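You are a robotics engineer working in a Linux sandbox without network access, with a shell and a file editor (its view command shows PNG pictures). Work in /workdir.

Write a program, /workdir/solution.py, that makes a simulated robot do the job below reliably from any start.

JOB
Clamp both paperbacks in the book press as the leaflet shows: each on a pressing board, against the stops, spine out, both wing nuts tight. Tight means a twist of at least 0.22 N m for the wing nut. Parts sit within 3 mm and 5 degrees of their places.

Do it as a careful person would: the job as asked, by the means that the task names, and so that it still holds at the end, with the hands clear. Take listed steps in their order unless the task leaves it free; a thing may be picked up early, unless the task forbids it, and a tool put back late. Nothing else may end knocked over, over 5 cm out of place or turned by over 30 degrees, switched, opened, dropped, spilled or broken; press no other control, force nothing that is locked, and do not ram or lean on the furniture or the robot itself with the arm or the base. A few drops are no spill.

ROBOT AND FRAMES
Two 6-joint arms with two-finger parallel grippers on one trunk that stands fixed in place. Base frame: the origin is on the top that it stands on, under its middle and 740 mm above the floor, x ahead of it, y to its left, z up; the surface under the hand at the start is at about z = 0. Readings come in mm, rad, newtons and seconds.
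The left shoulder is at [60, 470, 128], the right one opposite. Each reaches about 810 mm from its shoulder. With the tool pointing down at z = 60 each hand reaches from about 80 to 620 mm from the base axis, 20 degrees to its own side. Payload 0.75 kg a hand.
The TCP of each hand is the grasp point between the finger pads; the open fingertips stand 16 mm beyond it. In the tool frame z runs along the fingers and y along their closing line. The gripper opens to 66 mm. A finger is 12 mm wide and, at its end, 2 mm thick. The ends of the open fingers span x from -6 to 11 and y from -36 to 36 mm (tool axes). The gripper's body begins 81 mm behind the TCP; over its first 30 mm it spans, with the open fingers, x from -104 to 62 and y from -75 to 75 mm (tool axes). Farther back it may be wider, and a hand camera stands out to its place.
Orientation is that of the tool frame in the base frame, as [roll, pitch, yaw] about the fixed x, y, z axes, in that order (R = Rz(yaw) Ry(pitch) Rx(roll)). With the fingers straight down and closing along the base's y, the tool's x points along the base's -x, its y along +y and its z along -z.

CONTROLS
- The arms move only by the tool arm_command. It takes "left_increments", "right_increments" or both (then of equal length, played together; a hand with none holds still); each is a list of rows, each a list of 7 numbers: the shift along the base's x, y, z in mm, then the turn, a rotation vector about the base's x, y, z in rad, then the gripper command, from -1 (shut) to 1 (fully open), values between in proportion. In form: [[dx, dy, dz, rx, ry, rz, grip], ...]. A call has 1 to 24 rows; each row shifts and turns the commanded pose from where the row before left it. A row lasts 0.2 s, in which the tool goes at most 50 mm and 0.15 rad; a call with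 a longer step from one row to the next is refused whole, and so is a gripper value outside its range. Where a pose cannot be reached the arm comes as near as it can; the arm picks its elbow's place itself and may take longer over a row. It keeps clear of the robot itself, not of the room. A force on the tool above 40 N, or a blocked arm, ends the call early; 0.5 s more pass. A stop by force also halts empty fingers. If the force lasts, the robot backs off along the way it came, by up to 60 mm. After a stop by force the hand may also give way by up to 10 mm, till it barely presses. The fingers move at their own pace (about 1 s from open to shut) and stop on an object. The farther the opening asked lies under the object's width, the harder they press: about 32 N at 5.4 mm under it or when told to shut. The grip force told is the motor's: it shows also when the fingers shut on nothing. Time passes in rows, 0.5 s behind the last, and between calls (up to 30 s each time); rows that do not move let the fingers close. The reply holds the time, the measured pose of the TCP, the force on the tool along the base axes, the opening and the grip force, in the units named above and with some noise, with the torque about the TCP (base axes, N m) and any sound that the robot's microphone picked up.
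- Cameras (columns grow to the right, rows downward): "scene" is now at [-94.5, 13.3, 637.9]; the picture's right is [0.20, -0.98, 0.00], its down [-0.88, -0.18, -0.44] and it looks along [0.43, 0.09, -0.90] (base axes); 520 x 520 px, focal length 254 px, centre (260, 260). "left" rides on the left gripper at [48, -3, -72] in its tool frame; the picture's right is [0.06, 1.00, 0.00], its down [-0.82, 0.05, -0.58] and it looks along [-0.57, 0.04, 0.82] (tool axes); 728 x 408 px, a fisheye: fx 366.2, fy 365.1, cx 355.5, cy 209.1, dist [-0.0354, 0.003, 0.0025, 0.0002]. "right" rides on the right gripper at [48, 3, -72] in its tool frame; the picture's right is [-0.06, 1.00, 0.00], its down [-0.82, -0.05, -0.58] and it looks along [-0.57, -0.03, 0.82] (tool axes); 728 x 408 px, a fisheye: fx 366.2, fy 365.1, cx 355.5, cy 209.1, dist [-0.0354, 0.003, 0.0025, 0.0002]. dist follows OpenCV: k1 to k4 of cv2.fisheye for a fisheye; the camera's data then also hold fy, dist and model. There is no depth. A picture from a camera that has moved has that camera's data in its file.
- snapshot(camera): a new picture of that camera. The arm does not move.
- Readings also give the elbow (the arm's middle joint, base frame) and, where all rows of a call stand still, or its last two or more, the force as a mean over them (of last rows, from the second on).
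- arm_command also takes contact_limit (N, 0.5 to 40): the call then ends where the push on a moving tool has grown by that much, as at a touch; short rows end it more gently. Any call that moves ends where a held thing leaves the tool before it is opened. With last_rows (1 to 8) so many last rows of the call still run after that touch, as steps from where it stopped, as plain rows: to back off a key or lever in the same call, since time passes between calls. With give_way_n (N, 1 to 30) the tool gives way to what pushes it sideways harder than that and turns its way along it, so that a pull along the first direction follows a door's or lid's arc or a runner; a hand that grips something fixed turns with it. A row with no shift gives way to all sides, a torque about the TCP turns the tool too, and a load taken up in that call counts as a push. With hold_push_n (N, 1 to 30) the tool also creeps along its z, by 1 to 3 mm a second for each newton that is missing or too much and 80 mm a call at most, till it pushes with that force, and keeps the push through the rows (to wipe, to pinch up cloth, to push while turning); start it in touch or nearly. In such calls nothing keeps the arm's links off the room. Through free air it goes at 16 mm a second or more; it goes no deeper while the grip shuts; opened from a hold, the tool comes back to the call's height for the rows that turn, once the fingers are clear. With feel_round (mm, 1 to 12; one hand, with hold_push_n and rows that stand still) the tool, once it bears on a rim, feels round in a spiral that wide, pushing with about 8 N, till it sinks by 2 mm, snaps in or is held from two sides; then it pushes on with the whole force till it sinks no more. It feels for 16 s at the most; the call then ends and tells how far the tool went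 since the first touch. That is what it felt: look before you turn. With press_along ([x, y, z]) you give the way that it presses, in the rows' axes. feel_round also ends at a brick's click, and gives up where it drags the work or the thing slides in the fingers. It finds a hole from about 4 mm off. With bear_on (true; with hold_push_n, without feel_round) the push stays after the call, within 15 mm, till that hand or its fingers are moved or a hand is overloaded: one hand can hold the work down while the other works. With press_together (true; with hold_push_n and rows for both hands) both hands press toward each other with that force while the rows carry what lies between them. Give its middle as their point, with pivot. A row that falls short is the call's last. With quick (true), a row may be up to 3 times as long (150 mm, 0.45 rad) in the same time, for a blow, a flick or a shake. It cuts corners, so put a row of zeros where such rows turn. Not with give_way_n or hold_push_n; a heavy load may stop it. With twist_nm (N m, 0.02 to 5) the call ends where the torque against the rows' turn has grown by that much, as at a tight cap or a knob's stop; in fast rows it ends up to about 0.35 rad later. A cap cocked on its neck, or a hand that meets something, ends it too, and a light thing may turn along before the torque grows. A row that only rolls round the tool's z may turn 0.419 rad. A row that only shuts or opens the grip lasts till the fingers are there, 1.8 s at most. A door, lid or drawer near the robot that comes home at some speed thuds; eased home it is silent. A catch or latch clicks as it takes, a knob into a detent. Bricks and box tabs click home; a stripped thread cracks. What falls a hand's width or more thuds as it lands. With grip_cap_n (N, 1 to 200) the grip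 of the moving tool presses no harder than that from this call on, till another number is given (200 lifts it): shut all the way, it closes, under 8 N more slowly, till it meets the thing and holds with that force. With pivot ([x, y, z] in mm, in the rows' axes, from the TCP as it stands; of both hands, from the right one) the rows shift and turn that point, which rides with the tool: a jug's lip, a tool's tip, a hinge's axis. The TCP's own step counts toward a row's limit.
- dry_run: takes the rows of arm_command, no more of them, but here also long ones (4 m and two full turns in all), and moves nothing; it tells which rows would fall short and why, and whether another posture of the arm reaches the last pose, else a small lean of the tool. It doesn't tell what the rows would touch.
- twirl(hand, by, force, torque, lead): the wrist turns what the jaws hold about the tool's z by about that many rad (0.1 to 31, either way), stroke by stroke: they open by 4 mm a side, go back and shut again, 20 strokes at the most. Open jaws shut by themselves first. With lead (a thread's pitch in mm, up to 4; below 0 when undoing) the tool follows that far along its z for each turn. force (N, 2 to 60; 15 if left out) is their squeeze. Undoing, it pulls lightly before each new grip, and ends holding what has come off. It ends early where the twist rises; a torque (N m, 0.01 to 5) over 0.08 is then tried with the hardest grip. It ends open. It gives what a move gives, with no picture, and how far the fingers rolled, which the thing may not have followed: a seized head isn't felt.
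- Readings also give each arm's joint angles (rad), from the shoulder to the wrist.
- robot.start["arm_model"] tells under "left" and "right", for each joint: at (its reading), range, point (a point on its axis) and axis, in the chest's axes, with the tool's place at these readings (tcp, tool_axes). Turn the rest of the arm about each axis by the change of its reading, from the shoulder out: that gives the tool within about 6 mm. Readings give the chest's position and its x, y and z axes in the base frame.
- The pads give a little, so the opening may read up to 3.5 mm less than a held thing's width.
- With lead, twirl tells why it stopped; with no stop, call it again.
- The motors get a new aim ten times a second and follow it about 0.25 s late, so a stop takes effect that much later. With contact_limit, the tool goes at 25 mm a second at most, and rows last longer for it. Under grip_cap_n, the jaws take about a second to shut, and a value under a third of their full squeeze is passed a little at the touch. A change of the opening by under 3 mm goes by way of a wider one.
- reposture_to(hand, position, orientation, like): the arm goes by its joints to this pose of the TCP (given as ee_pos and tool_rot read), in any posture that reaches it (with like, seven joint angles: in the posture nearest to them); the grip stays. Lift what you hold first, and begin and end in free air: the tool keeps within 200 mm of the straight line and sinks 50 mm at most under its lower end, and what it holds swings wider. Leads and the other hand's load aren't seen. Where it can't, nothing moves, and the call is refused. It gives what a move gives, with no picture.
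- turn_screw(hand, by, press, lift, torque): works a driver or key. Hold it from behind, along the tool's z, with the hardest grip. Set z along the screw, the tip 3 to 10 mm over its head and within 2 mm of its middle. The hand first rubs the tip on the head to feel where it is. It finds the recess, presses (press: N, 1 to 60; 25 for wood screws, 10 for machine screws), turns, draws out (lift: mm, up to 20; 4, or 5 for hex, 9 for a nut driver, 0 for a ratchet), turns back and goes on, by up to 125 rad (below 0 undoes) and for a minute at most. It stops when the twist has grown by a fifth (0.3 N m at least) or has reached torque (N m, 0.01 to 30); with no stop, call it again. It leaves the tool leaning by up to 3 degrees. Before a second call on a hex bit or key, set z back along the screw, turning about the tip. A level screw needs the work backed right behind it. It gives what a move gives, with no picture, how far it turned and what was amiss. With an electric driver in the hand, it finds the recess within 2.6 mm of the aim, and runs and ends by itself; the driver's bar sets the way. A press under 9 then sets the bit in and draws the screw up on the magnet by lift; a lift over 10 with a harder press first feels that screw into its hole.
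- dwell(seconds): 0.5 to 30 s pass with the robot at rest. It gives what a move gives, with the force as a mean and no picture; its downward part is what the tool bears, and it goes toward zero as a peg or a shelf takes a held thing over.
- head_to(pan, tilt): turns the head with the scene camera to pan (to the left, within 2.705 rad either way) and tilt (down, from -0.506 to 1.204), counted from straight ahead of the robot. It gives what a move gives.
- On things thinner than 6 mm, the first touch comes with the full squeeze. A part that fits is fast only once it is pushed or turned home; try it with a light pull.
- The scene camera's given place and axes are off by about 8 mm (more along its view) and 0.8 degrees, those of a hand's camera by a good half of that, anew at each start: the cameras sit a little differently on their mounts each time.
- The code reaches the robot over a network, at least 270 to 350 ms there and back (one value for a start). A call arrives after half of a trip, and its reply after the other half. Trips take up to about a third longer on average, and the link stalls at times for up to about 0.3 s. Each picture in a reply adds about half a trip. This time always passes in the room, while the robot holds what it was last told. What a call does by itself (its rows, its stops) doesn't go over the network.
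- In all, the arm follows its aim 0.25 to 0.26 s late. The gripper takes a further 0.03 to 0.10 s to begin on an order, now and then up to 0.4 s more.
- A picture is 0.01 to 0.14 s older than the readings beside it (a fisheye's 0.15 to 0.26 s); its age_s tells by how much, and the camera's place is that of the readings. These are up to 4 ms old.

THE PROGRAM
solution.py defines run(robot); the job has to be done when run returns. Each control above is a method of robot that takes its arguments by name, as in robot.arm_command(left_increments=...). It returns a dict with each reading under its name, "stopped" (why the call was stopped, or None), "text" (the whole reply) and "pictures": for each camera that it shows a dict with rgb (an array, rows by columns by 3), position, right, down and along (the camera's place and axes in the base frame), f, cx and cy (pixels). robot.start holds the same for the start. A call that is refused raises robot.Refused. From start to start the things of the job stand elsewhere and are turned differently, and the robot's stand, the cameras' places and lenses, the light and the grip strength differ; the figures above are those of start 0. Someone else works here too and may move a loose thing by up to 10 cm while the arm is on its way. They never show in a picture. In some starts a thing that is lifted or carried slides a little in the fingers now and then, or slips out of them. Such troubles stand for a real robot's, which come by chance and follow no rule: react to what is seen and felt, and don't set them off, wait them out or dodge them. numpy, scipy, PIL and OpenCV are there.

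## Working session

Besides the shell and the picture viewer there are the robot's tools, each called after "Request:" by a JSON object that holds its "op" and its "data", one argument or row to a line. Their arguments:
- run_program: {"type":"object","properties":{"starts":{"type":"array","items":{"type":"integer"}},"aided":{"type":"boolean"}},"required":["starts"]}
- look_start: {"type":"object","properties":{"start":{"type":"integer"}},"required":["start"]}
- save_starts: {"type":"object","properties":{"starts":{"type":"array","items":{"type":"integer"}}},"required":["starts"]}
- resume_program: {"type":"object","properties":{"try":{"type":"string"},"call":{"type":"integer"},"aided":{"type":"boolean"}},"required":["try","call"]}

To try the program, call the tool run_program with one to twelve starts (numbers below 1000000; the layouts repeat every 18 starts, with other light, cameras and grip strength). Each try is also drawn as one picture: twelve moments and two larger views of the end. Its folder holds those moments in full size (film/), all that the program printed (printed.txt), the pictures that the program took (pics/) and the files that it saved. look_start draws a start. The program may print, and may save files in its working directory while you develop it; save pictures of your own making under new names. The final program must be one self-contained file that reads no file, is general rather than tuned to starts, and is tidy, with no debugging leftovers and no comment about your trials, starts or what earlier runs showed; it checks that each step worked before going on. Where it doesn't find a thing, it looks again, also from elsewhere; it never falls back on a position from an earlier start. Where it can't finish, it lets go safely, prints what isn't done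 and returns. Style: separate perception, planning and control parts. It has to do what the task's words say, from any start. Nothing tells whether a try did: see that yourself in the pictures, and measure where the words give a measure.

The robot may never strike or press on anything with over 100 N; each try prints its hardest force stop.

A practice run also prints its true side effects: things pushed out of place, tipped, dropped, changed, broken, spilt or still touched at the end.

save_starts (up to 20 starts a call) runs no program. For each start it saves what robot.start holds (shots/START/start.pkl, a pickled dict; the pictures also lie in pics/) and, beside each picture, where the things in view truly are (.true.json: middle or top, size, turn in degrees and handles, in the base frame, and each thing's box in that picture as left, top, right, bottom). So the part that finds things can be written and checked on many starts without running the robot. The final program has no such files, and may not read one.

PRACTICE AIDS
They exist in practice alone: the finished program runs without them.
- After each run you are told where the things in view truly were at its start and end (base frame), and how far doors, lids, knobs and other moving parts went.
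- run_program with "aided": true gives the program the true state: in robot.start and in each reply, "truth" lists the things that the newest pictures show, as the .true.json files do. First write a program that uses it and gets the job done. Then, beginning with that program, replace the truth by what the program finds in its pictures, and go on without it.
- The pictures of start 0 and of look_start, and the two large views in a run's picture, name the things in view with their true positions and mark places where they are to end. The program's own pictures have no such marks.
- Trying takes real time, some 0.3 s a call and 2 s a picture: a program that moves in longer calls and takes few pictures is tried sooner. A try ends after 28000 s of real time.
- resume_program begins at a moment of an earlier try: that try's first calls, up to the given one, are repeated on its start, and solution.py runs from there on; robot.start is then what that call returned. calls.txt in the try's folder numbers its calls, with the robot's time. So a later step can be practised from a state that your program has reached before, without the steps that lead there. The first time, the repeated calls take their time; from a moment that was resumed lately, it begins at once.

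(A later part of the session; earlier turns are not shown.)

```bash
cd /workdir; ls; cat mk.sh; wc -l src/*.py dev/*.py; cat src/a_geom.py src/b_parts.py
```

```text
__pycache__
dev
mk.sh
pics
runs
shots
solution.py
src
start0
tab.py
#!/bin/bash
cd /workdir; cat src/a_geom.py src/b_parts.py src/c_vision.py src/e_world.py src/e2_eyes.py src/d_kin.py src/g_route.py src/f_drive.py src/h_hand.py dev/dbg.py "$@" > solution.py; python -m py_compile solution.py
   115 src/a_geom.py
   212 src/b_parts.py
   252 src/c_vision.py
    61 src/d_kin.py
    78 src/e2_eyes.py
   140 src/e_world.py
    75 src/f_drive.py
   104 src/g_route.py
    56 src/h_hand.py
    13 dev/c1.py
    33 dev/c2.py
    58 dev/c3.py
    25 dev/c4.py
    46 dev/c5.py
     6 dev/c6.py
    48 dev/dbg.py
    16 dev/k1.py
    27 dev/k2.py
     6 dev/k3.py
    17 dev/k4.py
    17 dev/k5.py
    16 dev/k6.py
     9 dev/k7.py
    31 dev/kin0.py
    16 dev/mont.py
     9 dev/n1.py
    26 dev/n2.py
    20 dev/setup.py
    23 dev/v1.py
     5 dev/v2.py
    23 dev/v3.py
    15 dev/v4.py
    19 dev/v5.py
   191 dev/vis0.py
    21 dev/x1.py
    48 dev/x2.py
    25 dev/x3.py
    16 dev/x4.py
    26 dev/x5.py
    28 dev/x6.py
    42 dev/xlib.py
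  2014 total
import functools
import itertools

import cv2
import numpy as np
from scipy.spatial.transform import Rotation

DEG = np.pi / 180
X, Y, Z = np.eye(3)
HANDS = ("left", "right")


# ============================================================================
# Geometry: poses are 4 x 4 matrices, lengths mm, angles rad
# ============================================================================

def shift(*vector):
    pose = np.eye(4)
    pose[:3, 3] = vector[0] if len(vector) == 1 else vector
    return pose


def turn(rotation_vector, about=(0, 0, 0)):
    pose = np.eye(4)
    pose[:3, :3] = cv2.Rodrigues(np.array(rotation_vector, float))[0]
    pose[:3, 3] = about - pose[:3, :3] @ about
    return pose


def from_axes(x, y, z, origin):
    pose = np.eye(4)
    pose[:3] = np.column_stack([x, y, z, origin])
    return pose


def inverse(pose):
    result = np.eye(4)
    result[:3, :3] = pose[:3, :3].T
    result[:3, 3] = -pose[:3, :3].T @ pose[:3, 3]
    return result


def carry(pose, points):
    return np.asarray(points, float) @ pose[:3, :3].T + pose[:3, 3]


def rotation_of(pose):
    return Rotation.from_matrix(pose[:3, :3]).as_rotvec()


def from_twist(twist):
    return shift(twist[:3]) @ turn(twist[3:])


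def to_twist(pose):
    return np.concatenate([pose[:3, 3], rotation_of(pose)])


def adjoint(pose):
    """Matrix that takes a twist from a pose's own frame to its parent's."""
    result = np.zeros((6, 6))
    result[:3, :3] = result[3:, 3:] = pose[:3, :3]
    result[:3, 3:] = np.cross(pose[:3, 3], pose[:3, :3].T).T
    return result


def spread(mm, degrees, frame=None):
    """Covariance of a twist with these deviations along and about a frame's axes."""
    sigma = np.concatenate([np.broadcast_to(mm, 3), np.broadcast_to(degrees, 3) * DEG])
    root = np.diag(sigma) if frame is None else adjoint(frame) * sigma
    return root @ root.T


def unit(vectors):
    vectors = np.asarray(vectors, float)
    return vectors / np.maximum(np.linalg.norm(vectors, axis=-1, keepdims=True), 1e-9)


def wrap(angle, period=2 * np.pi):
    return (angle + period / 2) % period - period / 2


def yaw_of(pose):
    return np.arctan2(pose[1, 0], pose[0, 0])


def flat(x, y, z, yaw):
    return shift(x, y, z) @ turn(yaw * Z)


def levelled(pose, height=None):
    return flat(pose[0, 3], pose[1, 3], pose[2, 3] if height is None else height, yaw_of(pose))


def angle_between(a, b):
    return np.arccos(np.clip(unit(a) @ unit(b), -1, 1))


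def blend(a, b, share):
    """The pose that share of the straight way from a to b."""
    pose = turn(share * rotation_of(b @ inverse(a))) @ a
    pose[:3, 3] = (1 - share) * a[:3, 3] + share * b[:3, 3]
    return pose


def separation(a, b):
    """Distance and angle between two poses."""
    return np.linalg.norm(a[:3, 3] - b[:3, 3]), np.linalg.norm(rotation_of(a @ inverse(b)))


def pointing(origin, closing, along):
    """The tool pose whose fingers point along one direction and close along another."""
    return from_axes(np.cross(closing, along), closing, along, origin)


# ============================================================================
# The things of the job and the robot's hand, each in its own frame
# ============================================================================

class Shape:
    """Edge samples to match with pictures, and boxes that stand for the solid.

    A row of edges holds a point, the tangent, the normals of the two faces, whether
    the edge shows only as an outline, and whether it borders the shape's colour.
    """

    def __init__(self, colour=None, step=5.0):
        self.colour, self.step = colour, step
        self.edges, self.boxes = np.zeros((0, 14)), np.zeros((0, 2, 3))

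    def line(self, a, b, one, other, smooth=False, tinted=True):
        a, b = np.array(a, float), np.array(b, float)
        count = max(1, round(np.linalg.norm(b - a) / self.step))
        points = a + np.outer((np.arange(count) + 0.5) / count, b - a)
        rest = np.tile([*unit(b - a), *one, *other, smooth, tinted], (count, 1))
        self.edges = np.vstack([self.edges, np.hstack([points, rest])])

    def border(self, a, b, face, outward, tinted=True):
        """An edge that is an outline from wherever the face is seen."""
        self.line(a, b, face, 0.1 * np.asarray(outward) - face, tinted=tinted)

    def prism(self, outline, low, high, frame=np.eye(4), tinted=True, foot=True):
        up = frame[:3, 2]
        bottom, top = (carry(frame, [(x, y, z) for x, y in outline]) for z in (low, high))
        sides = np.cross(unit(top - np.roll(top, 1, axis=0)), up)
        for i in range(len(outline)):
            self.line(top[i - 1], top[i], up, sides[i], tinted=tinted)
            if foot:
                self.line(bottom[i - 1], bottom[i], -up, sides[i], tinted=tinted)
            corner = np.cross(sides[i - 1], sides[i]) @ up
            if corner > 0:
                self.line(bottom[i - 1], top[i - 1], sides[i - 1], sides[i], corner < 0.55, tinted)

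    def solid(self, one, other):
        self.boxes = np.vstack([self.boxes, [np.sort([one, other], axis=0)]])

    def block(self, one, other, **options):
        (x0, y0, z0), (x1, y1, z1) = np.sort([one, other], axis=0)
        self.prism([(x0, y0), (x1, y0), (x1, y1), (x0, y1)], z0, z1, **options)
        self.solid(one, other)

    def rod(self, x, y, radius, low, high, **options):
        self.prism(circle(x, y, radius), low, high, **options)
        for a, b in ((0.92, 0.38), (0.38, 0.92), (0.7, 0.7)):
            self.solid((x - a * radius, y - b * radius, low), (x + a * radius, y + b * radius, high))

    def hole(self, x, y, radius, height, facing=Z):
        rim = circle(x, y, radius)
        for i in range(len(rim)):
            self.line((*rim[i - 1], height), (*rim[i], height), facing, facing, tinted=False)

    def hull(self):
        """Points along the edges of the boxes."""
        points = []
        for low, high in self.boxes:
            ticks = [np.linspace(a, b, int((b - a) / 14) + 2) for a, b in zip(low, high)]
            grid = np.array(list(itertools.product(*ticks)))
            points.append(grid[(np.isclose(grid, low) | np.isclose(grid, high)).sum(1) >= 2])
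        return np.vstack(points)

    def bounds(self):
        return np.array([self.boxes[:, 0].min(0), self.boxes[:, 1].max(0)])


def circle(x, y, radius, count=20):
    angles = np.arange(count) * 2 * np.pi / count
    return np.column_stack([x + radius * 1.008 * np.cos(angles), y + radius * 1.008 * np.sin(angles)])


def rounded(corners, radii):
    """The outline through right-angled corners, each rounded off."""
    corners, outline = np.array(corners, float), []
    for i, (corner, radius) in enumerate(zip(corners, radii)):
        back, ahead = unit(corners[i - 1] - corner), unit(corners[(i + 1) % len(corners)] - corner)
        outline += [corner + radius * (back * (1 - np.sin(t)) + ahead * (1 - np.cos(t)))
                    for t in np.linspace(0, np.pi / 2, 4)]
    return outline


STUD_X, STUD_TOP, STOP_Y, BED = 90.0, 129.0, 47.0, 46.0
BOARD_THICK, PLATEN_THICK, BOOK_LENGTH, BOOK_WIDTH = 9.0, 16.0, 148.0, 105.0
BOOK_THICK = {"green": 20.0, "pink": 17.0}
NUT_SPAN, NUT_HIGH = 43.0, 24.0
FINGERTIP = 16.0


def press_shape():
    """The origin is on the table between the studs; y points to the stops."""
    shape = Shape("blue")
    shape.block((-119.7, -43.4, 22), (119.7, 61.8, BED))
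    for side in (-1, 1):
        shape.block((side * 85.6, -70, 0), (side * 114.4, 70, 22), tinted=False)
        shape.rod(side * STUD_X, 0, 3.9, BED, STUD_TOP, tinted=False, foot=False)
        shape.rod(side * 45, STOP_Y + 5, 4.8, BED, 107.5, foot=False)
    return shape


def eared_shape(colour, thickness):
    """A plate with an ear at each end and a hole in each ear; the origin is under its middle."""
    shape = Shape(colour)
    half = [(76, -44), (76, -20), (116, -20), (116, 20), (76, 20), (76, 44)]
    shape.prism(rounded(half + [(-x, -y) for x, y in half], (4, 3, 8, 8, 3, 4) * 2), 0, thickness)
    shape.solid((-75, -43, 0), (75, 43, thickness))
    shape.solid((-114, -19, 0), (114, 19, thickness))
    for side in (-1, 1):
        shape.hole(side * STUD_X, 0, 4.7, thickness)
        shape.hole(side * STUD_X, 0, 4.7, 0, -Z)
    return shape


def platen_shape():
    shape = eared_shape("blue", PLATEN_THICK)
    shape.block((-54.5, -9.7, PLATEN_THICK), (54.5, 9.7, 42), foot=False, tinted=False)
    return shape


def book_shape(colour):
    """The origin is in the middle; the spine faces -y and the front cover +z."""
    shape = Shape(colour)
    half = np.array([BOOK_LENGTH, BOOK_WIDTH, BOOK_THICK[colour]]) / 2
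    shape.block(-half, half)
    return shape


def nut_shape():
    """The origin is under the hub; the wings stand along x."""
    shape = Shape("brass", 1.8)
    shape.rod(0, 0, 7.95, 0, 11.6)
    shape.hole(0, 0, 4.25, 11.6)
    shape.hole(0, 0, 4.25, 0, -Z)
    wing = [(7.8, 2.9), (16.1, 6.0), (21.5, 14.3), (21.5, 21.2), (18.3, 24), (13.3, 24), (7.8, 11.7)]
    for side in (-1, 1):
        shape.prism(wing, -2, 2, from_axes(side * X, Z, -side * Y, 0 * Z))
        shape.solid((side * 12.5, -2, 13), (side * 21, 2, 22))
        shape.solid((side * 7, -2, 6), (side * 16, 2, 13))
    return shape


def leaflet_shape():
    """A sheet that leans back on its stand, known by its nine drawings; it faces -y."""
    shape = Shape("ink", 12.0)
    sheet = shift(0, -96, 0) @ turn(63 * DEG * X)
    face = sheet[:3, 2]
    for x, y in itertools.product((-135, 0, 135), (42, 126, 210)):
        patch = circle(0, 0, 1, 12) * ((66, 42) if (x, y) == (135, 42) else (38, 26)) + (x, y)
        rim = carry(sheet, np.column_stack([patch, np.zeros(12)]))
        for a, b in zip(np.roll(rim, 1, axis=0), rim):
            shape.border(a, b, face, np.cross(unit(b - a), face))
    for low in range(0, 265, 38):
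        shape.solid((-210, low / 2 - 76, low), (210, 96, low + 38))
    return shape


MOUNTS = {"left": from_twist([47.3, -2.8, -71.1, -0.4901, -0.4617, 1.4598]),
          "right": from_twist([47.6, 2.9, -72.1, -0.4691, -0.4980, 1.5748])}
FINGER = np.array([(7.29, 0.53, 16.0), (-2.61, 0.53, 16.0), (-24.26, 6.29, -46.2), (7.29, 2.91, 16.0),
                   (15.72, 21.12, -26.2), (17.6, 25.4, -37.2), (25, 26.4, -45.2), (27, 26.4, -56), (22, 6.3, -60),
                   (-30, 7, -70), (-24, 27, -60)])


def on_finger(points, gap, side):
    return (np.asarray(points) + gap / 2 * Y) * (1, side, 1)


def fingers_shape(gap):
    """The outline of the fingers as the hand's own camera sees it, in the tool frame."""
    shape = Shape("finger", 2.0)
    for side in (-1, 1):
        corners = on_finger(FINGER, gap, side)
        for a, b, outward in ((0, 1, Z), (1, 2, -side * Y), (0, 3, Z), (3, 4, side * Y), (4, 5, side * Y)):
            shape.border(corners[a], corners[b], unit(MOUNTS["left"][:3, 3] - corners[a]), outward)
        window = on_finger([(7.76, 6.88, -39.2), (9.15, 6.88, -44.4), (19.14, 6.88, -54.7)], gap, side)
        for a, b in zip(window, window[1:]):
            shape.border(a, b, unit(MOUNTS["left"][:3, 3] - a), Z, tinted=False)
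    return shape


@functools.cache
def hand_shape(gap):
    """The room that a hand takes, in the tool frame."""
    shape = Shape()
    steps = (16, 10, 2, -8, -20, -36, -81)
    for side, (front, back) in itertools.product((-1, 1), zip(steps, steps[1:])):
        depth = min(FINGERTIP - back, 60)
        shape.solid(*on_finger([(-3 - 0.35 * depth, 0, back), (7.5 + 0.2 * depth, 3 + 0.44 * depth, front)], gap, side))
    shape.solid((-40, -75, -125), (40, 75, -81))
    shape.solid((-104, -30, -150), (62, 30, -81))
    shape.solid((34, -22, -81), (62, 22, -62))
    shape.solid((-36, -36, -235), (36, 36, -111))
    return shape


def forearm_shape(length):
    shape = Shape()
    shape.solid((-32, -36, -30), (32, 36, length + 20))
    return shape


def mast_shape():
    shape = Shape()
    shape.solid((-46, -46, 0), (46, 46, 45))
    shape.solid((-40, -24, 45), (24, 24, 720))
    return shape
```

```bash
cd /workdir; cat src/c_vision.py src/e_world.py
```

```text
# ============================================================================
# Perception: matching shapes with pictures
# ============================================================================

# Middle and spread of log(red / green), log(blue / green) and log(brightness), against the table's
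COLOURS = {
    "blue": ((-0.38, 0.42, -0.8), (0.17, 0.17, 0.9)),
    "green": ((-0.45, -0.40, -0.6), (0.25, 0.22, 1.0)),
    "pink": ((0.36, 0.20, -0.3), (0.15, 0.13, 1.0)),
    "board": ((0.26, -0.42, -0.1), (0.12, 0.13, 0.5)),
    "finger": ((0.0, 0.05, -2.2), (0.3, 0.3, 0.9)),
    "table": ((0.0, 0.0, -0.1), (0.07, 0.07, 0.35)),
    "brass": ((0.30, -1.35, -0.7), (0.35, 0.55, 1.4)),
}


def log_colours(rgb):
    red, green, blue = np.moveaxis(np.log(cv2.GaussianBlur(np.float32(rgb), (0, 0), 0.6) + 4), 2, 0)
    return np.dstack([red - green, blue - green, green])


def table_colour(rgb):
    """The commonest bright and nearly grey colour."""
    colours = log_colours(rgb)[::3, ::3].reshape(-1, 3)
    colours = colours[np.abs(colours[:, :2]).max(1) < 0.25]
    return np.median(colours[colours[:, 2] >= np.percentile(colours[:, 2], 75)], axis=0)


class Picture:
    """A camera picture with its lens."""

    def __init__(self, data, white):
        self.data, self.image = data, np.float32(data["rgb"])
        self.colours = log_colours(data["rgb"]) - white
        self.focal = np.array([data["f"], data.get("fy", data["f"])])
        self.centre = np.array([data["cx"], data["cy"]])
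        rows, columns = np.indices(self.image.shape[:2])
        self.clear = np.float32(np.hypot(columns - self.centre[0], rows - self.centre[1]) < 375)
        self.clear[:4] = self.clear[-4:] = self.clear[:, :4] = self.clear[:, -4:] = 0
        self.memory = {}

    @property
    def given_pose(self):
        u, _, vt = np.linalg.svd(np.column_stack([self.data[axis] for axis in ("right", "down", "along")]))
        return from_axes(*(u @ vt).T, self.data["position"])

    def stretch(self, angle):
        return np.polyval([*self.data["dist"][::-1], 1], angle ** 2)

    def project(self, points):
        if "dist" in self.data:
            off = np.hypot(points[..., 0], points[..., 1]) + 1e-9
            angle = np.minimum(np.arctan2(off, points[..., 2]), 1.7)
            scale = angle * self.stretch(angle) / off
        else:
            scale = 1 / np.maximum(points[..., 2], 1)
        return points[..., :2] * scale[..., None] * self.focal + self.centre

    def ray(self, pixel):
        plane = (pixel - self.centre) / self.focal
        off = np.linalg.norm(plane)
        angle = np.arctan(off)
        for _ in range(8 if "dist" in self.data else 0):
            angle = off / self.stretch(angle)
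        return np.append(np.sin(angle) * unit(plane), np.cos(angle))

    @staticmethod
    def sample(image, pixels):
        layout = pixels.shape[:-1] + image.shape[2:]
        if not pixels.size:
            return np.zeros(layout)
        return cv2.remap(image, np.float32(pixels).reshape(len(pixels), -1, 2), None, cv2.INTER_LINEAR).reshape(layout)

    def cover(self, points):
        """Leaves out what lies behind the convex body with these corners."""
        pairs = np.array(list(itertools.combinations(points, 2)))
        between = np.linspace(pairs[:, 0], pairs[:, 1], 5).reshape(-1, 3)
        outline = cv2.convexHull(np.int32(np.round(self.project(between))))
        cv2.fillConvexPoly(self.clear, outline, 0)
        cv2.polylines(self.clear, [outline], True, 0, 9)

    def tint(self, colour):
        """How well each pixel has this colour, from 0 to 1."""
        if colour == "ink" and colour not in self.memory:
            darkness = cv2.morphologyEx(np.float32(self.colours[..., 2]), cv2.MORPH_BLACKHAT, np.ones((21, 21)))
            self.memory[colour] = np.clip(darkness / 0.4, 0, 1) * (self.colours[..., 2] + darkness > -0.35)
        if colour not in self.memory:
            middle, width = COLOURS[colour]
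            distance = (((self.colours - middle) / width) ** 2).sum(2)
            self.memory[colour] = np.float32(1 / (1 + (distance / 1.6) ** 3))
        return self.memory[colour]

    def slopes(self, colour, blur):
        """The colour's gradient at a scale, 1 on a clean border, and whether the pixel counts."""
        if (colour, blur) not in self.memory:
            weight, smooth = (cv2.GaussianBlur(layer, (0, 0), blur) for layer in (self.clear, self.tint(colour) * self.clear))
            down, across = np.gradient(smooth / np.maximum(weight, 0.02))
            layers = np.dstack([2.5 * blur * across, 2.5 * blur * down, np.ones_like(down)])
            self.memory[colour, blur] = np.float32(layers * self.clear[..., None])
        return self.memory[colour, blur]


def screened(points, eye, boxes, slack):
    """Which points lie behind one of the boxes, as seen from the eye."""
    way = eye - points
    way = np.where(np.abs(way) < 1e-9, 1e-9, way)[:, None]
    a, b = (boxes[:, 0] + slack - points[:, None]) / way, (boxes[:, 1] - slack - points[:, None]) / way
    enter, leave = np.minimum(a, b).max(2), np.maximum(a, b).min(2)
    return ((enter < leave) & (leave > 0) & (enter < 1)).any(1)


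class Sighting:
    """The edges that a shape shows at a pose in the camera's frame, and how they move with it."""

    def __init__(self, picture, shape, pose, screens=(), outline_only=False):
        self.picture, self.shape, self.pose = picture, shape, pose
        eye, edges = inverse(pose)[:3, 3], shape.edges
        view = unit(eye - edges[:, :3])
        one, other = (edges[:, 6:9] * view).sum(1), (edges[:, 9:12] * view).sum(1)
        outline = one * other < 0
        keep = np.where(edges[:, 12] > 0, outline, np.maximum(one, other) > 0.05)
        outline &= edges[:, 13] > 0
        keep &= outline | (not outline_only)
        keep[keep] = ~screened(edges[keep, :3], eye, shape.boxes, 0.4)
        for screen, place in screens:
            there = inverse(place)
            keep[keep] = ~screened(carry(there @ pose, edges[keep, :3]), there[:3, 3], screen.boxes, 0.2)
        edges, self.outline = edges[keep], outline[keep]
        nudges = [shift(0, 0, 0)] + [from_twist(step) for step in np.diag([1e-2] * 3 + [1e-4] * 3)]
        self.pixels, *moved = picture.project(np.array([carry(pose @ nudge, edges[:, :3]) for nudge in nudges]))
        self.motion = np.stack(moved - self.pixels, axis=2) / ([1e-2] * 3 + [1e-4] * 3)
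        self.along = unit((self.motion[..., :3] * edges[:, None, 3:6]).sum(2))
        outward = (self.motion[..., :3] * (edges[:, None, 6:9] + edges[:, None, 9:12])).sum(2)
        self.normals = self.along[:, ::-1] * (1, -1)
        self.normals *= np.where((self.normals * outward).sum(1) < 0, -1, 1)[:, None]
        self.rates = (self.motion * self.normals[..., None]).sum(1)
        self.clear = picture.sample(picture.clear, self.pixels) > 0.9

    def contrast(self, twists, blur):
        """For each twist, the evidence that the colour ends at the outline."""
        chosen = np.flatnonzero(self.outline)[::self.outline.sum() // 110 + 1]
        moves = (np.float32(twists) @ np.float32(self.motion[chosen].reshape(-1, 6).T)).reshape(len(twists), -1, 2)
        slopes = self.picture.sample(self.picture.slopes(self.shape.colour, blur), moves + np.float32(self.pixels[chosen]))
        weights = np.column_stack([-self.normals[chosen], np.full(len(chosen), -0.1)])
        return slopes.reshape(len(twists), -1) @ np.float32(weights.ravel()) / max(len(chosen), 1)

    def offsets(self, reach):
        """For each edge sample, how far off the likeliest edge lies in the picture, and its strength."""
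        places = np.arange(-2 * reach - 1, 2 * reach + 1.1, 0.5)
        lines = self.pixels[:, None] + places[:, None] * self.normals[:, None]
        profile = sum(self.picture.sample(self.picture.image, lines + side * self.along[:, None]) for side in (-1.5, 0, 1.5)) / 3
        steep = np.linalg.norm(profile[:, 2:] - profile[:, :-2], axis=2)
        before, here, after, places = steep[:, :-2], steep[:, 1:-1], steep[:, 2:], places[2:-2]
        peaks = (here >= before) & (here > after) & (self.picture.sample(self.picture.clear, lines[:, 2:-2]) > 0.9)
        merit = peaks * here / (here + 25) * np.exp(-0.5 * (places / reach) ** 2)
        best = np.arange(len(merit)), merit.argmax(1)
        bend = np.minimum(before[best] - 2 * here[best] + after[best], -1e-6)
        offsets = places[best[1]] + 0.5 * np.clip(0.5 * (before[best] - after[best]) / bend, -1, 1)
        return offsets, np.clip((here[best] - 3) / 12, 0, 1) * (merit[best] > 0) * self.clear


def search(picture, shape, pose, covariance, screens=(), count=2400):
    """The pose within the covariance whose outline follows the shape's colour best."""
    generator = np.random.default_rng(0)
    sighting = Sighting(picture, shape, pose, screens, True)
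    if len(sighting.pixels) < 6:
        return -1.0, pose
    root = np.linalg.cholesky(covariance)
    span = np.sqrt(((sighting.rates @ root) ** 2).sum(1).mean())
    size = np.sqrt(np.abs(np.linalg.det(np.cov(sighting.pixels.T)))) ** 0.5
    best, scale = np.zeros((1, 6)), 1.0
    while True:
        blur = 2 ** int(np.log2(np.clip(min(span * scale, size) / 2.5, 1, 16)))
        draws = best[generator.integers(len(best), size=count)] + scale * generator.normal(size=(count, 6))
        draws = np.vstack([best, draws])
        merit = sighting.contrast(draws @ root.T, blur) - 0.003 * (draws ** 2).sum(1)
        best = draws[np.argsort(-merit)[:max(4, count // 100)]]
        if span * scale < 2.5:
            return merit.max(), pose @ from_twist(root @ best[0])
        scale /= 2


class Fit:
    """A shape's pose refined on the picture's edges, with what the picture says about it."""

    def __init__(self, picture, shape, pose, expected, covariance, screens=(), reaches=(4, 3, 2, 2, 1.5, 1.5, 1.2)):
        stiffness = np.linalg.inv(covariance)
        for reach in reaches:
            sighting = Sighting(picture, shape, pose, screens)
            offsets, strength = sighting.offsets(reach)
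            pull, step = stiffness @ to_twist(inverse(pose) @ expected), np.zeros(6)
            strength = strength * 2.5 * min(1, 80 / max(strength.sum(), 1))
            for _ in range(4):
                misses = offsets - sighting.rates @ step
                weights = strength / (1 + (2 * misses / reach) ** 2) ** 2
                self.information = sighting.rates.T @ (sighting.rates * weights[:, None])
                step = np.linalg.solve(self.information + stiffness, sighting.rates.T @ (weights * offsets) + pull)
            pose = pose @ from_twist(step)
        self.pose, self.gradient = pose, sighting.rates.T @ (weights * (offsets - sighting.rates @ step))
        self.count = int(sighting.clear.sum())
        self.share = ((np.abs(misses) < 1) & (strength > 0.2 * strength.max(initial=1e-6))).sum() / max(self.count, 1)
        self.contrast = 0.0
        border = sighting.outline & sighting.clear
        if shape.colour and border.any():
            inside, outside = (picture.sample(picture.tint(shape.colour), sighting.pixels[border] + side * sighting.normals[border])
                               for side in (-1.8, 1.8))
            self.contrast = float((inside - outside).mean())
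        self.merit = self.share * self.contrast
        self.good = self.count >= 20 and self.share > 0.55 and self.contrast > 0.12


def match(picture, shape, expected, covariance, screens=()):
    """Finds a shape about its expected pose in the camera's frame."""
    _, pose = search(picture, shape, expected, covariance, screens)
    _, pose = search(picture, shape, pose, covariance / 16, screens, 800)
    return Fit(picture, shape, pose, expected, covariance, screens)


def blobs(picture, camera, shape, height, most):
    """Places at a height over the table where the picture has much of a shape's colour."""
    size = np.sort(np.ptp(shape.bounds, axis=0))[1] * picture.focal[0] / (camera[2, 3] * 1.3)
    density = cv2.GaussianBlur(picture.tint(shape.colour) * picture.clear, (0, 0), max(1.5, size / 3))
    window = np.ones((2 * int(size / 2) + 5,) * 2)
    peaks = np.argwhere((density == cv2.dilate(density, window)) & (density > 0.06))
    places = []
    for row, column in peaks[np.argsort(-density[tuple(peaks.T)])]:
        ray = camera[:3, :3] @ picture.ray(np.array([column, row]))
        place = camera[:3, 3] + ray * (height - camera[2, 3]) / min(ray[2], -1e-3)
        if 40 < place[0] < 760 and abs(place[1]) < 680:
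            places.append(place)
    return places[:most]


def discover(picture, camera, shape, rests, screens=(), most=8):
    """Fits of a shape that lies anywhere in view in one of these resting poses, the best first."""
    middle, trials = shape.bounds.mean(0), []
    size = np.linalg.norm(np.ptp(shape.bounds, axis=0))
    for rest in rests:
        centre = carry(rest, middle)
        doubt = spread((size / 10, size / 10, 4), (1, 1, 7), inverse(rest) @ shift(centre))
        for place, yaw in itertools.product(blobs(picture, camera, shape, centre[2], most), np.arange(0, 360, 20) * DEG):
            pose = inverse(camera) @ shift(place) @ turn(yaw * Z) @ shift(-centre) @ rest
            trials.append((*search(picture, shape, pose, doubt, screens, 250), doubt))
    fits, tried = [], []
    for _, pose, doubt in sorted(trials, key=lambda trial: -trial[0]):
        gaps = [separation(pose, other) for other in tried]
        if len(tried) < 12 and all(distance > size / 8 or angle > 0.5 for distance, angle in gaps):
            tried.append(pose)
            fits.append(match(picture, shape, pose, doubt / 2, screens))
    return sorted(fits, key=lambda fit: -fit.merit)


# ============================================================================
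# Perception: one estimate of the things and of the arms' and cameras' errors
# ============================================================================

class Thing:
    """Something on the table, with the poses that it may rest in."""

    def __init__(self, name, shape, rests):
        self.name, self.shape, self.rests = name, shape, rests


class World:
    """A Kalman filter over poses. Each error is a twist in the frame of its own pose.

    A hand's true pose is that of its joint readings plus constant offsets, moved by
    a slack that changes as the arm moves. A held thing's pose is kept in the tool frame.
    """

    SLACK = spread(1.2, 0.3)
    PICTURE = spread(0.15, 0.12)

    def __init__(self, drives):
        self.drives, self.values, self.slots, self.covariance = drives, {}, {}, np.zeros((0, 0))
        self.holder, self.last = {}, {}
        self.put("scene", np.eye(4), spread((8, 8, 14), 0.9))
        for hand, drive in drives.items():
            self.put((hand, "offsets"), np.zeros(6), np.diag(np.array([0.8, 1.0, 1.2, 2.2, 2.0, 3.0]) * DEG) ** 2)
            self.put((hand, "slack"), np.eye(4), self.SLACK)
            self.put((hand, "mount"), MOUNTS[hand], spread(4.5, 0.5))
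            self.last[hand] = drive.arm.tool(drive.joints)

    @property
    def things(self):
        return [key for key in self.values if isinstance(key, Thing)]

    def put(self, key, value, covariance):
        """Sets a value afresh, with no ties to the others."""
        if key not in self.slots:
            self.slots[key] = slice(len(self.covariance), len(self.covariance) + 6)
            self.covariance = np.pad(self.covariance, (0, 6))
        slot = self.slots[key]
        self.covariance[slot] = self.covariance[:, slot] = 0
        self.values[key], self.covariance[slot, slot] = value, covariance

    def doubt(self, key, covariance):
        self.covariance[self.slots[key], self.slots[key]] += covariance

    def upright(self, thing, mm, degrees):
        """A covariance along and about the base's axes at a thing's middle, in the thing's frame."""
        pose = self.pose(thing)
        return spread(mm, degrees, inverse(pose) @ shift(carry(pose, thing.shape.bounds.mean(0))))

    def catch_up(self):
        """Lets the slack of each hand fade and renew with the way that it has gone."""
        for hand, drive in self.drives.items():
            now, key = drive.arm.tool(drive.joints), (hand, "slack")
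            distance, angle = separation(now, self.last[hand])
            kept = np.exp(-distance / 120 - angle / 0.6)
            self.values[key], self.last[hand] = from_twist(kept * to_twist(self.values[key])), now
            self.covariance[self.slots[key]] *= kept
            self.covariance[:, self.slots[key]] *= kept
            self.doubt(key, (1 - kept ** 2) * self.SLACK + (distance > 0) * spread(0.25, 0.05))

    def tool(self, hand):
        self.catch_up()
        drive = self.drives[hand]
        return drive.arm.tool(drive.joints + self.values[hand, "offsets"]) @ self.values[hand, "slack"]

    def joints_for(self, hand, poses):
        """The joint readings at which the tool truly has these poses, and the reach left over."""
        joints, spare = self.drives[hand].arm.solve(np.asarray(poses) @ inverse(self.values[hand, "slack"]))
        return joints - self.values[hand, "offsets"], spare

    def pose(self, thing):
        hand = self.holder.get(thing)
        return self.tool(hand) @ self.values[thing] if hand else self.values[thing]

    def held(self, hand):
        return next((thing for thing, holder in self.holder.items() if holder == hand), None)

    def attach(self, thing, hand, in_tool, covariance):
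        self.holder[thing] = hand
        self.put(thing, in_tool, covariance)

    def lay(self, thing, pose, mm, degrees):
        self.holder.pop(thing, None)
        self.put(thing, pose, np.zeros((6, 6)))
        self.doubt(thing, self.upright(thing, mm, degrees))

    def effect(self, key, pose):
        """How the errors move a pose whose own error has this key, as base-frame twists."""
        rates = np.zeros((6, len(self.covariance)))
        rates[:, self.slots[key]] = adjoint(pose)
        return rates

    def tool_effect(self, hand):
        drive, rates = self.drives[hand], self.effect((hand, "slack"), self.tool(hand))
        rates[:, self.slots[hand, "offsets"]] = drive.arm.screws(drive.joints + self.values[hand, "offsets"])
        return rates

    def camera(self, name, picture):
        if name == "scene":
            return picture.given_pose @ self.values[name]
        return self.tool(name) @ self.values[name, "mount"]

    def relation(self, name, picture, thing):
        """A thing's pose in a camera's frame, and how the errors move it in its own frame."""
        camera = self.camera(name, picture)
        rates = -self.effect(name, camera) if name == "scene" else -self.effect((name, "mount"), camera) - self.tool_effect(name)
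        if thing is None:
            pose, rates = self.tool(name), rates + self.tool_effect(name)
        else:
            pose = self.pose(thing)
            rates = rates + self.effect(thing, pose) + (self.tool_effect(self.holder[thing]) if thing in self.holder else 0)
        return inverse(camera) @ pose, adjoint(inverse(pose)) @ rates

    def weigh(self, fit, relation):
        """The fit's pull on the errors, its gain, and how unlikely it is."""
        expected, rates = relation
        prior = rates @ self.covariance @ rates.T + self.PICTURE
        gain = np.linalg.inv(np.eye(6) + fit.information @ prior)
        pull = gain @ (fit.information @ to_twist(inverse(expected) @ fit.pose) + fit.gradient)
        return pull, gain @ fit.information, pull @ prior @ pull

    def absorb(self, fit, name, picture, thing):
        """Takes a fit in: of a thing, or with None of the hand's own fingers."""
        total = np.zeros(len(self.covariance))
        for _ in range(3):
            expected, rates = self.relation(name, picture, thing)
            pull, gain, _ = self.weigh(fit, (expected, rates))
            step = self.covariance @ rates.T @ (pull + gain @ rates @ total) - total
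            total += step
            for key, value in self.values.items():
                part = step[self.slots[key]]
                self.values[key] = value + part if value.ndim == 1 else value @ from_twist(part)
        shared = self.covariance @ rates.T
        self.covariance -= shared @ gain @ shared.T
        self.covariance = (self.covariance + self.covariance.T) / 2
```

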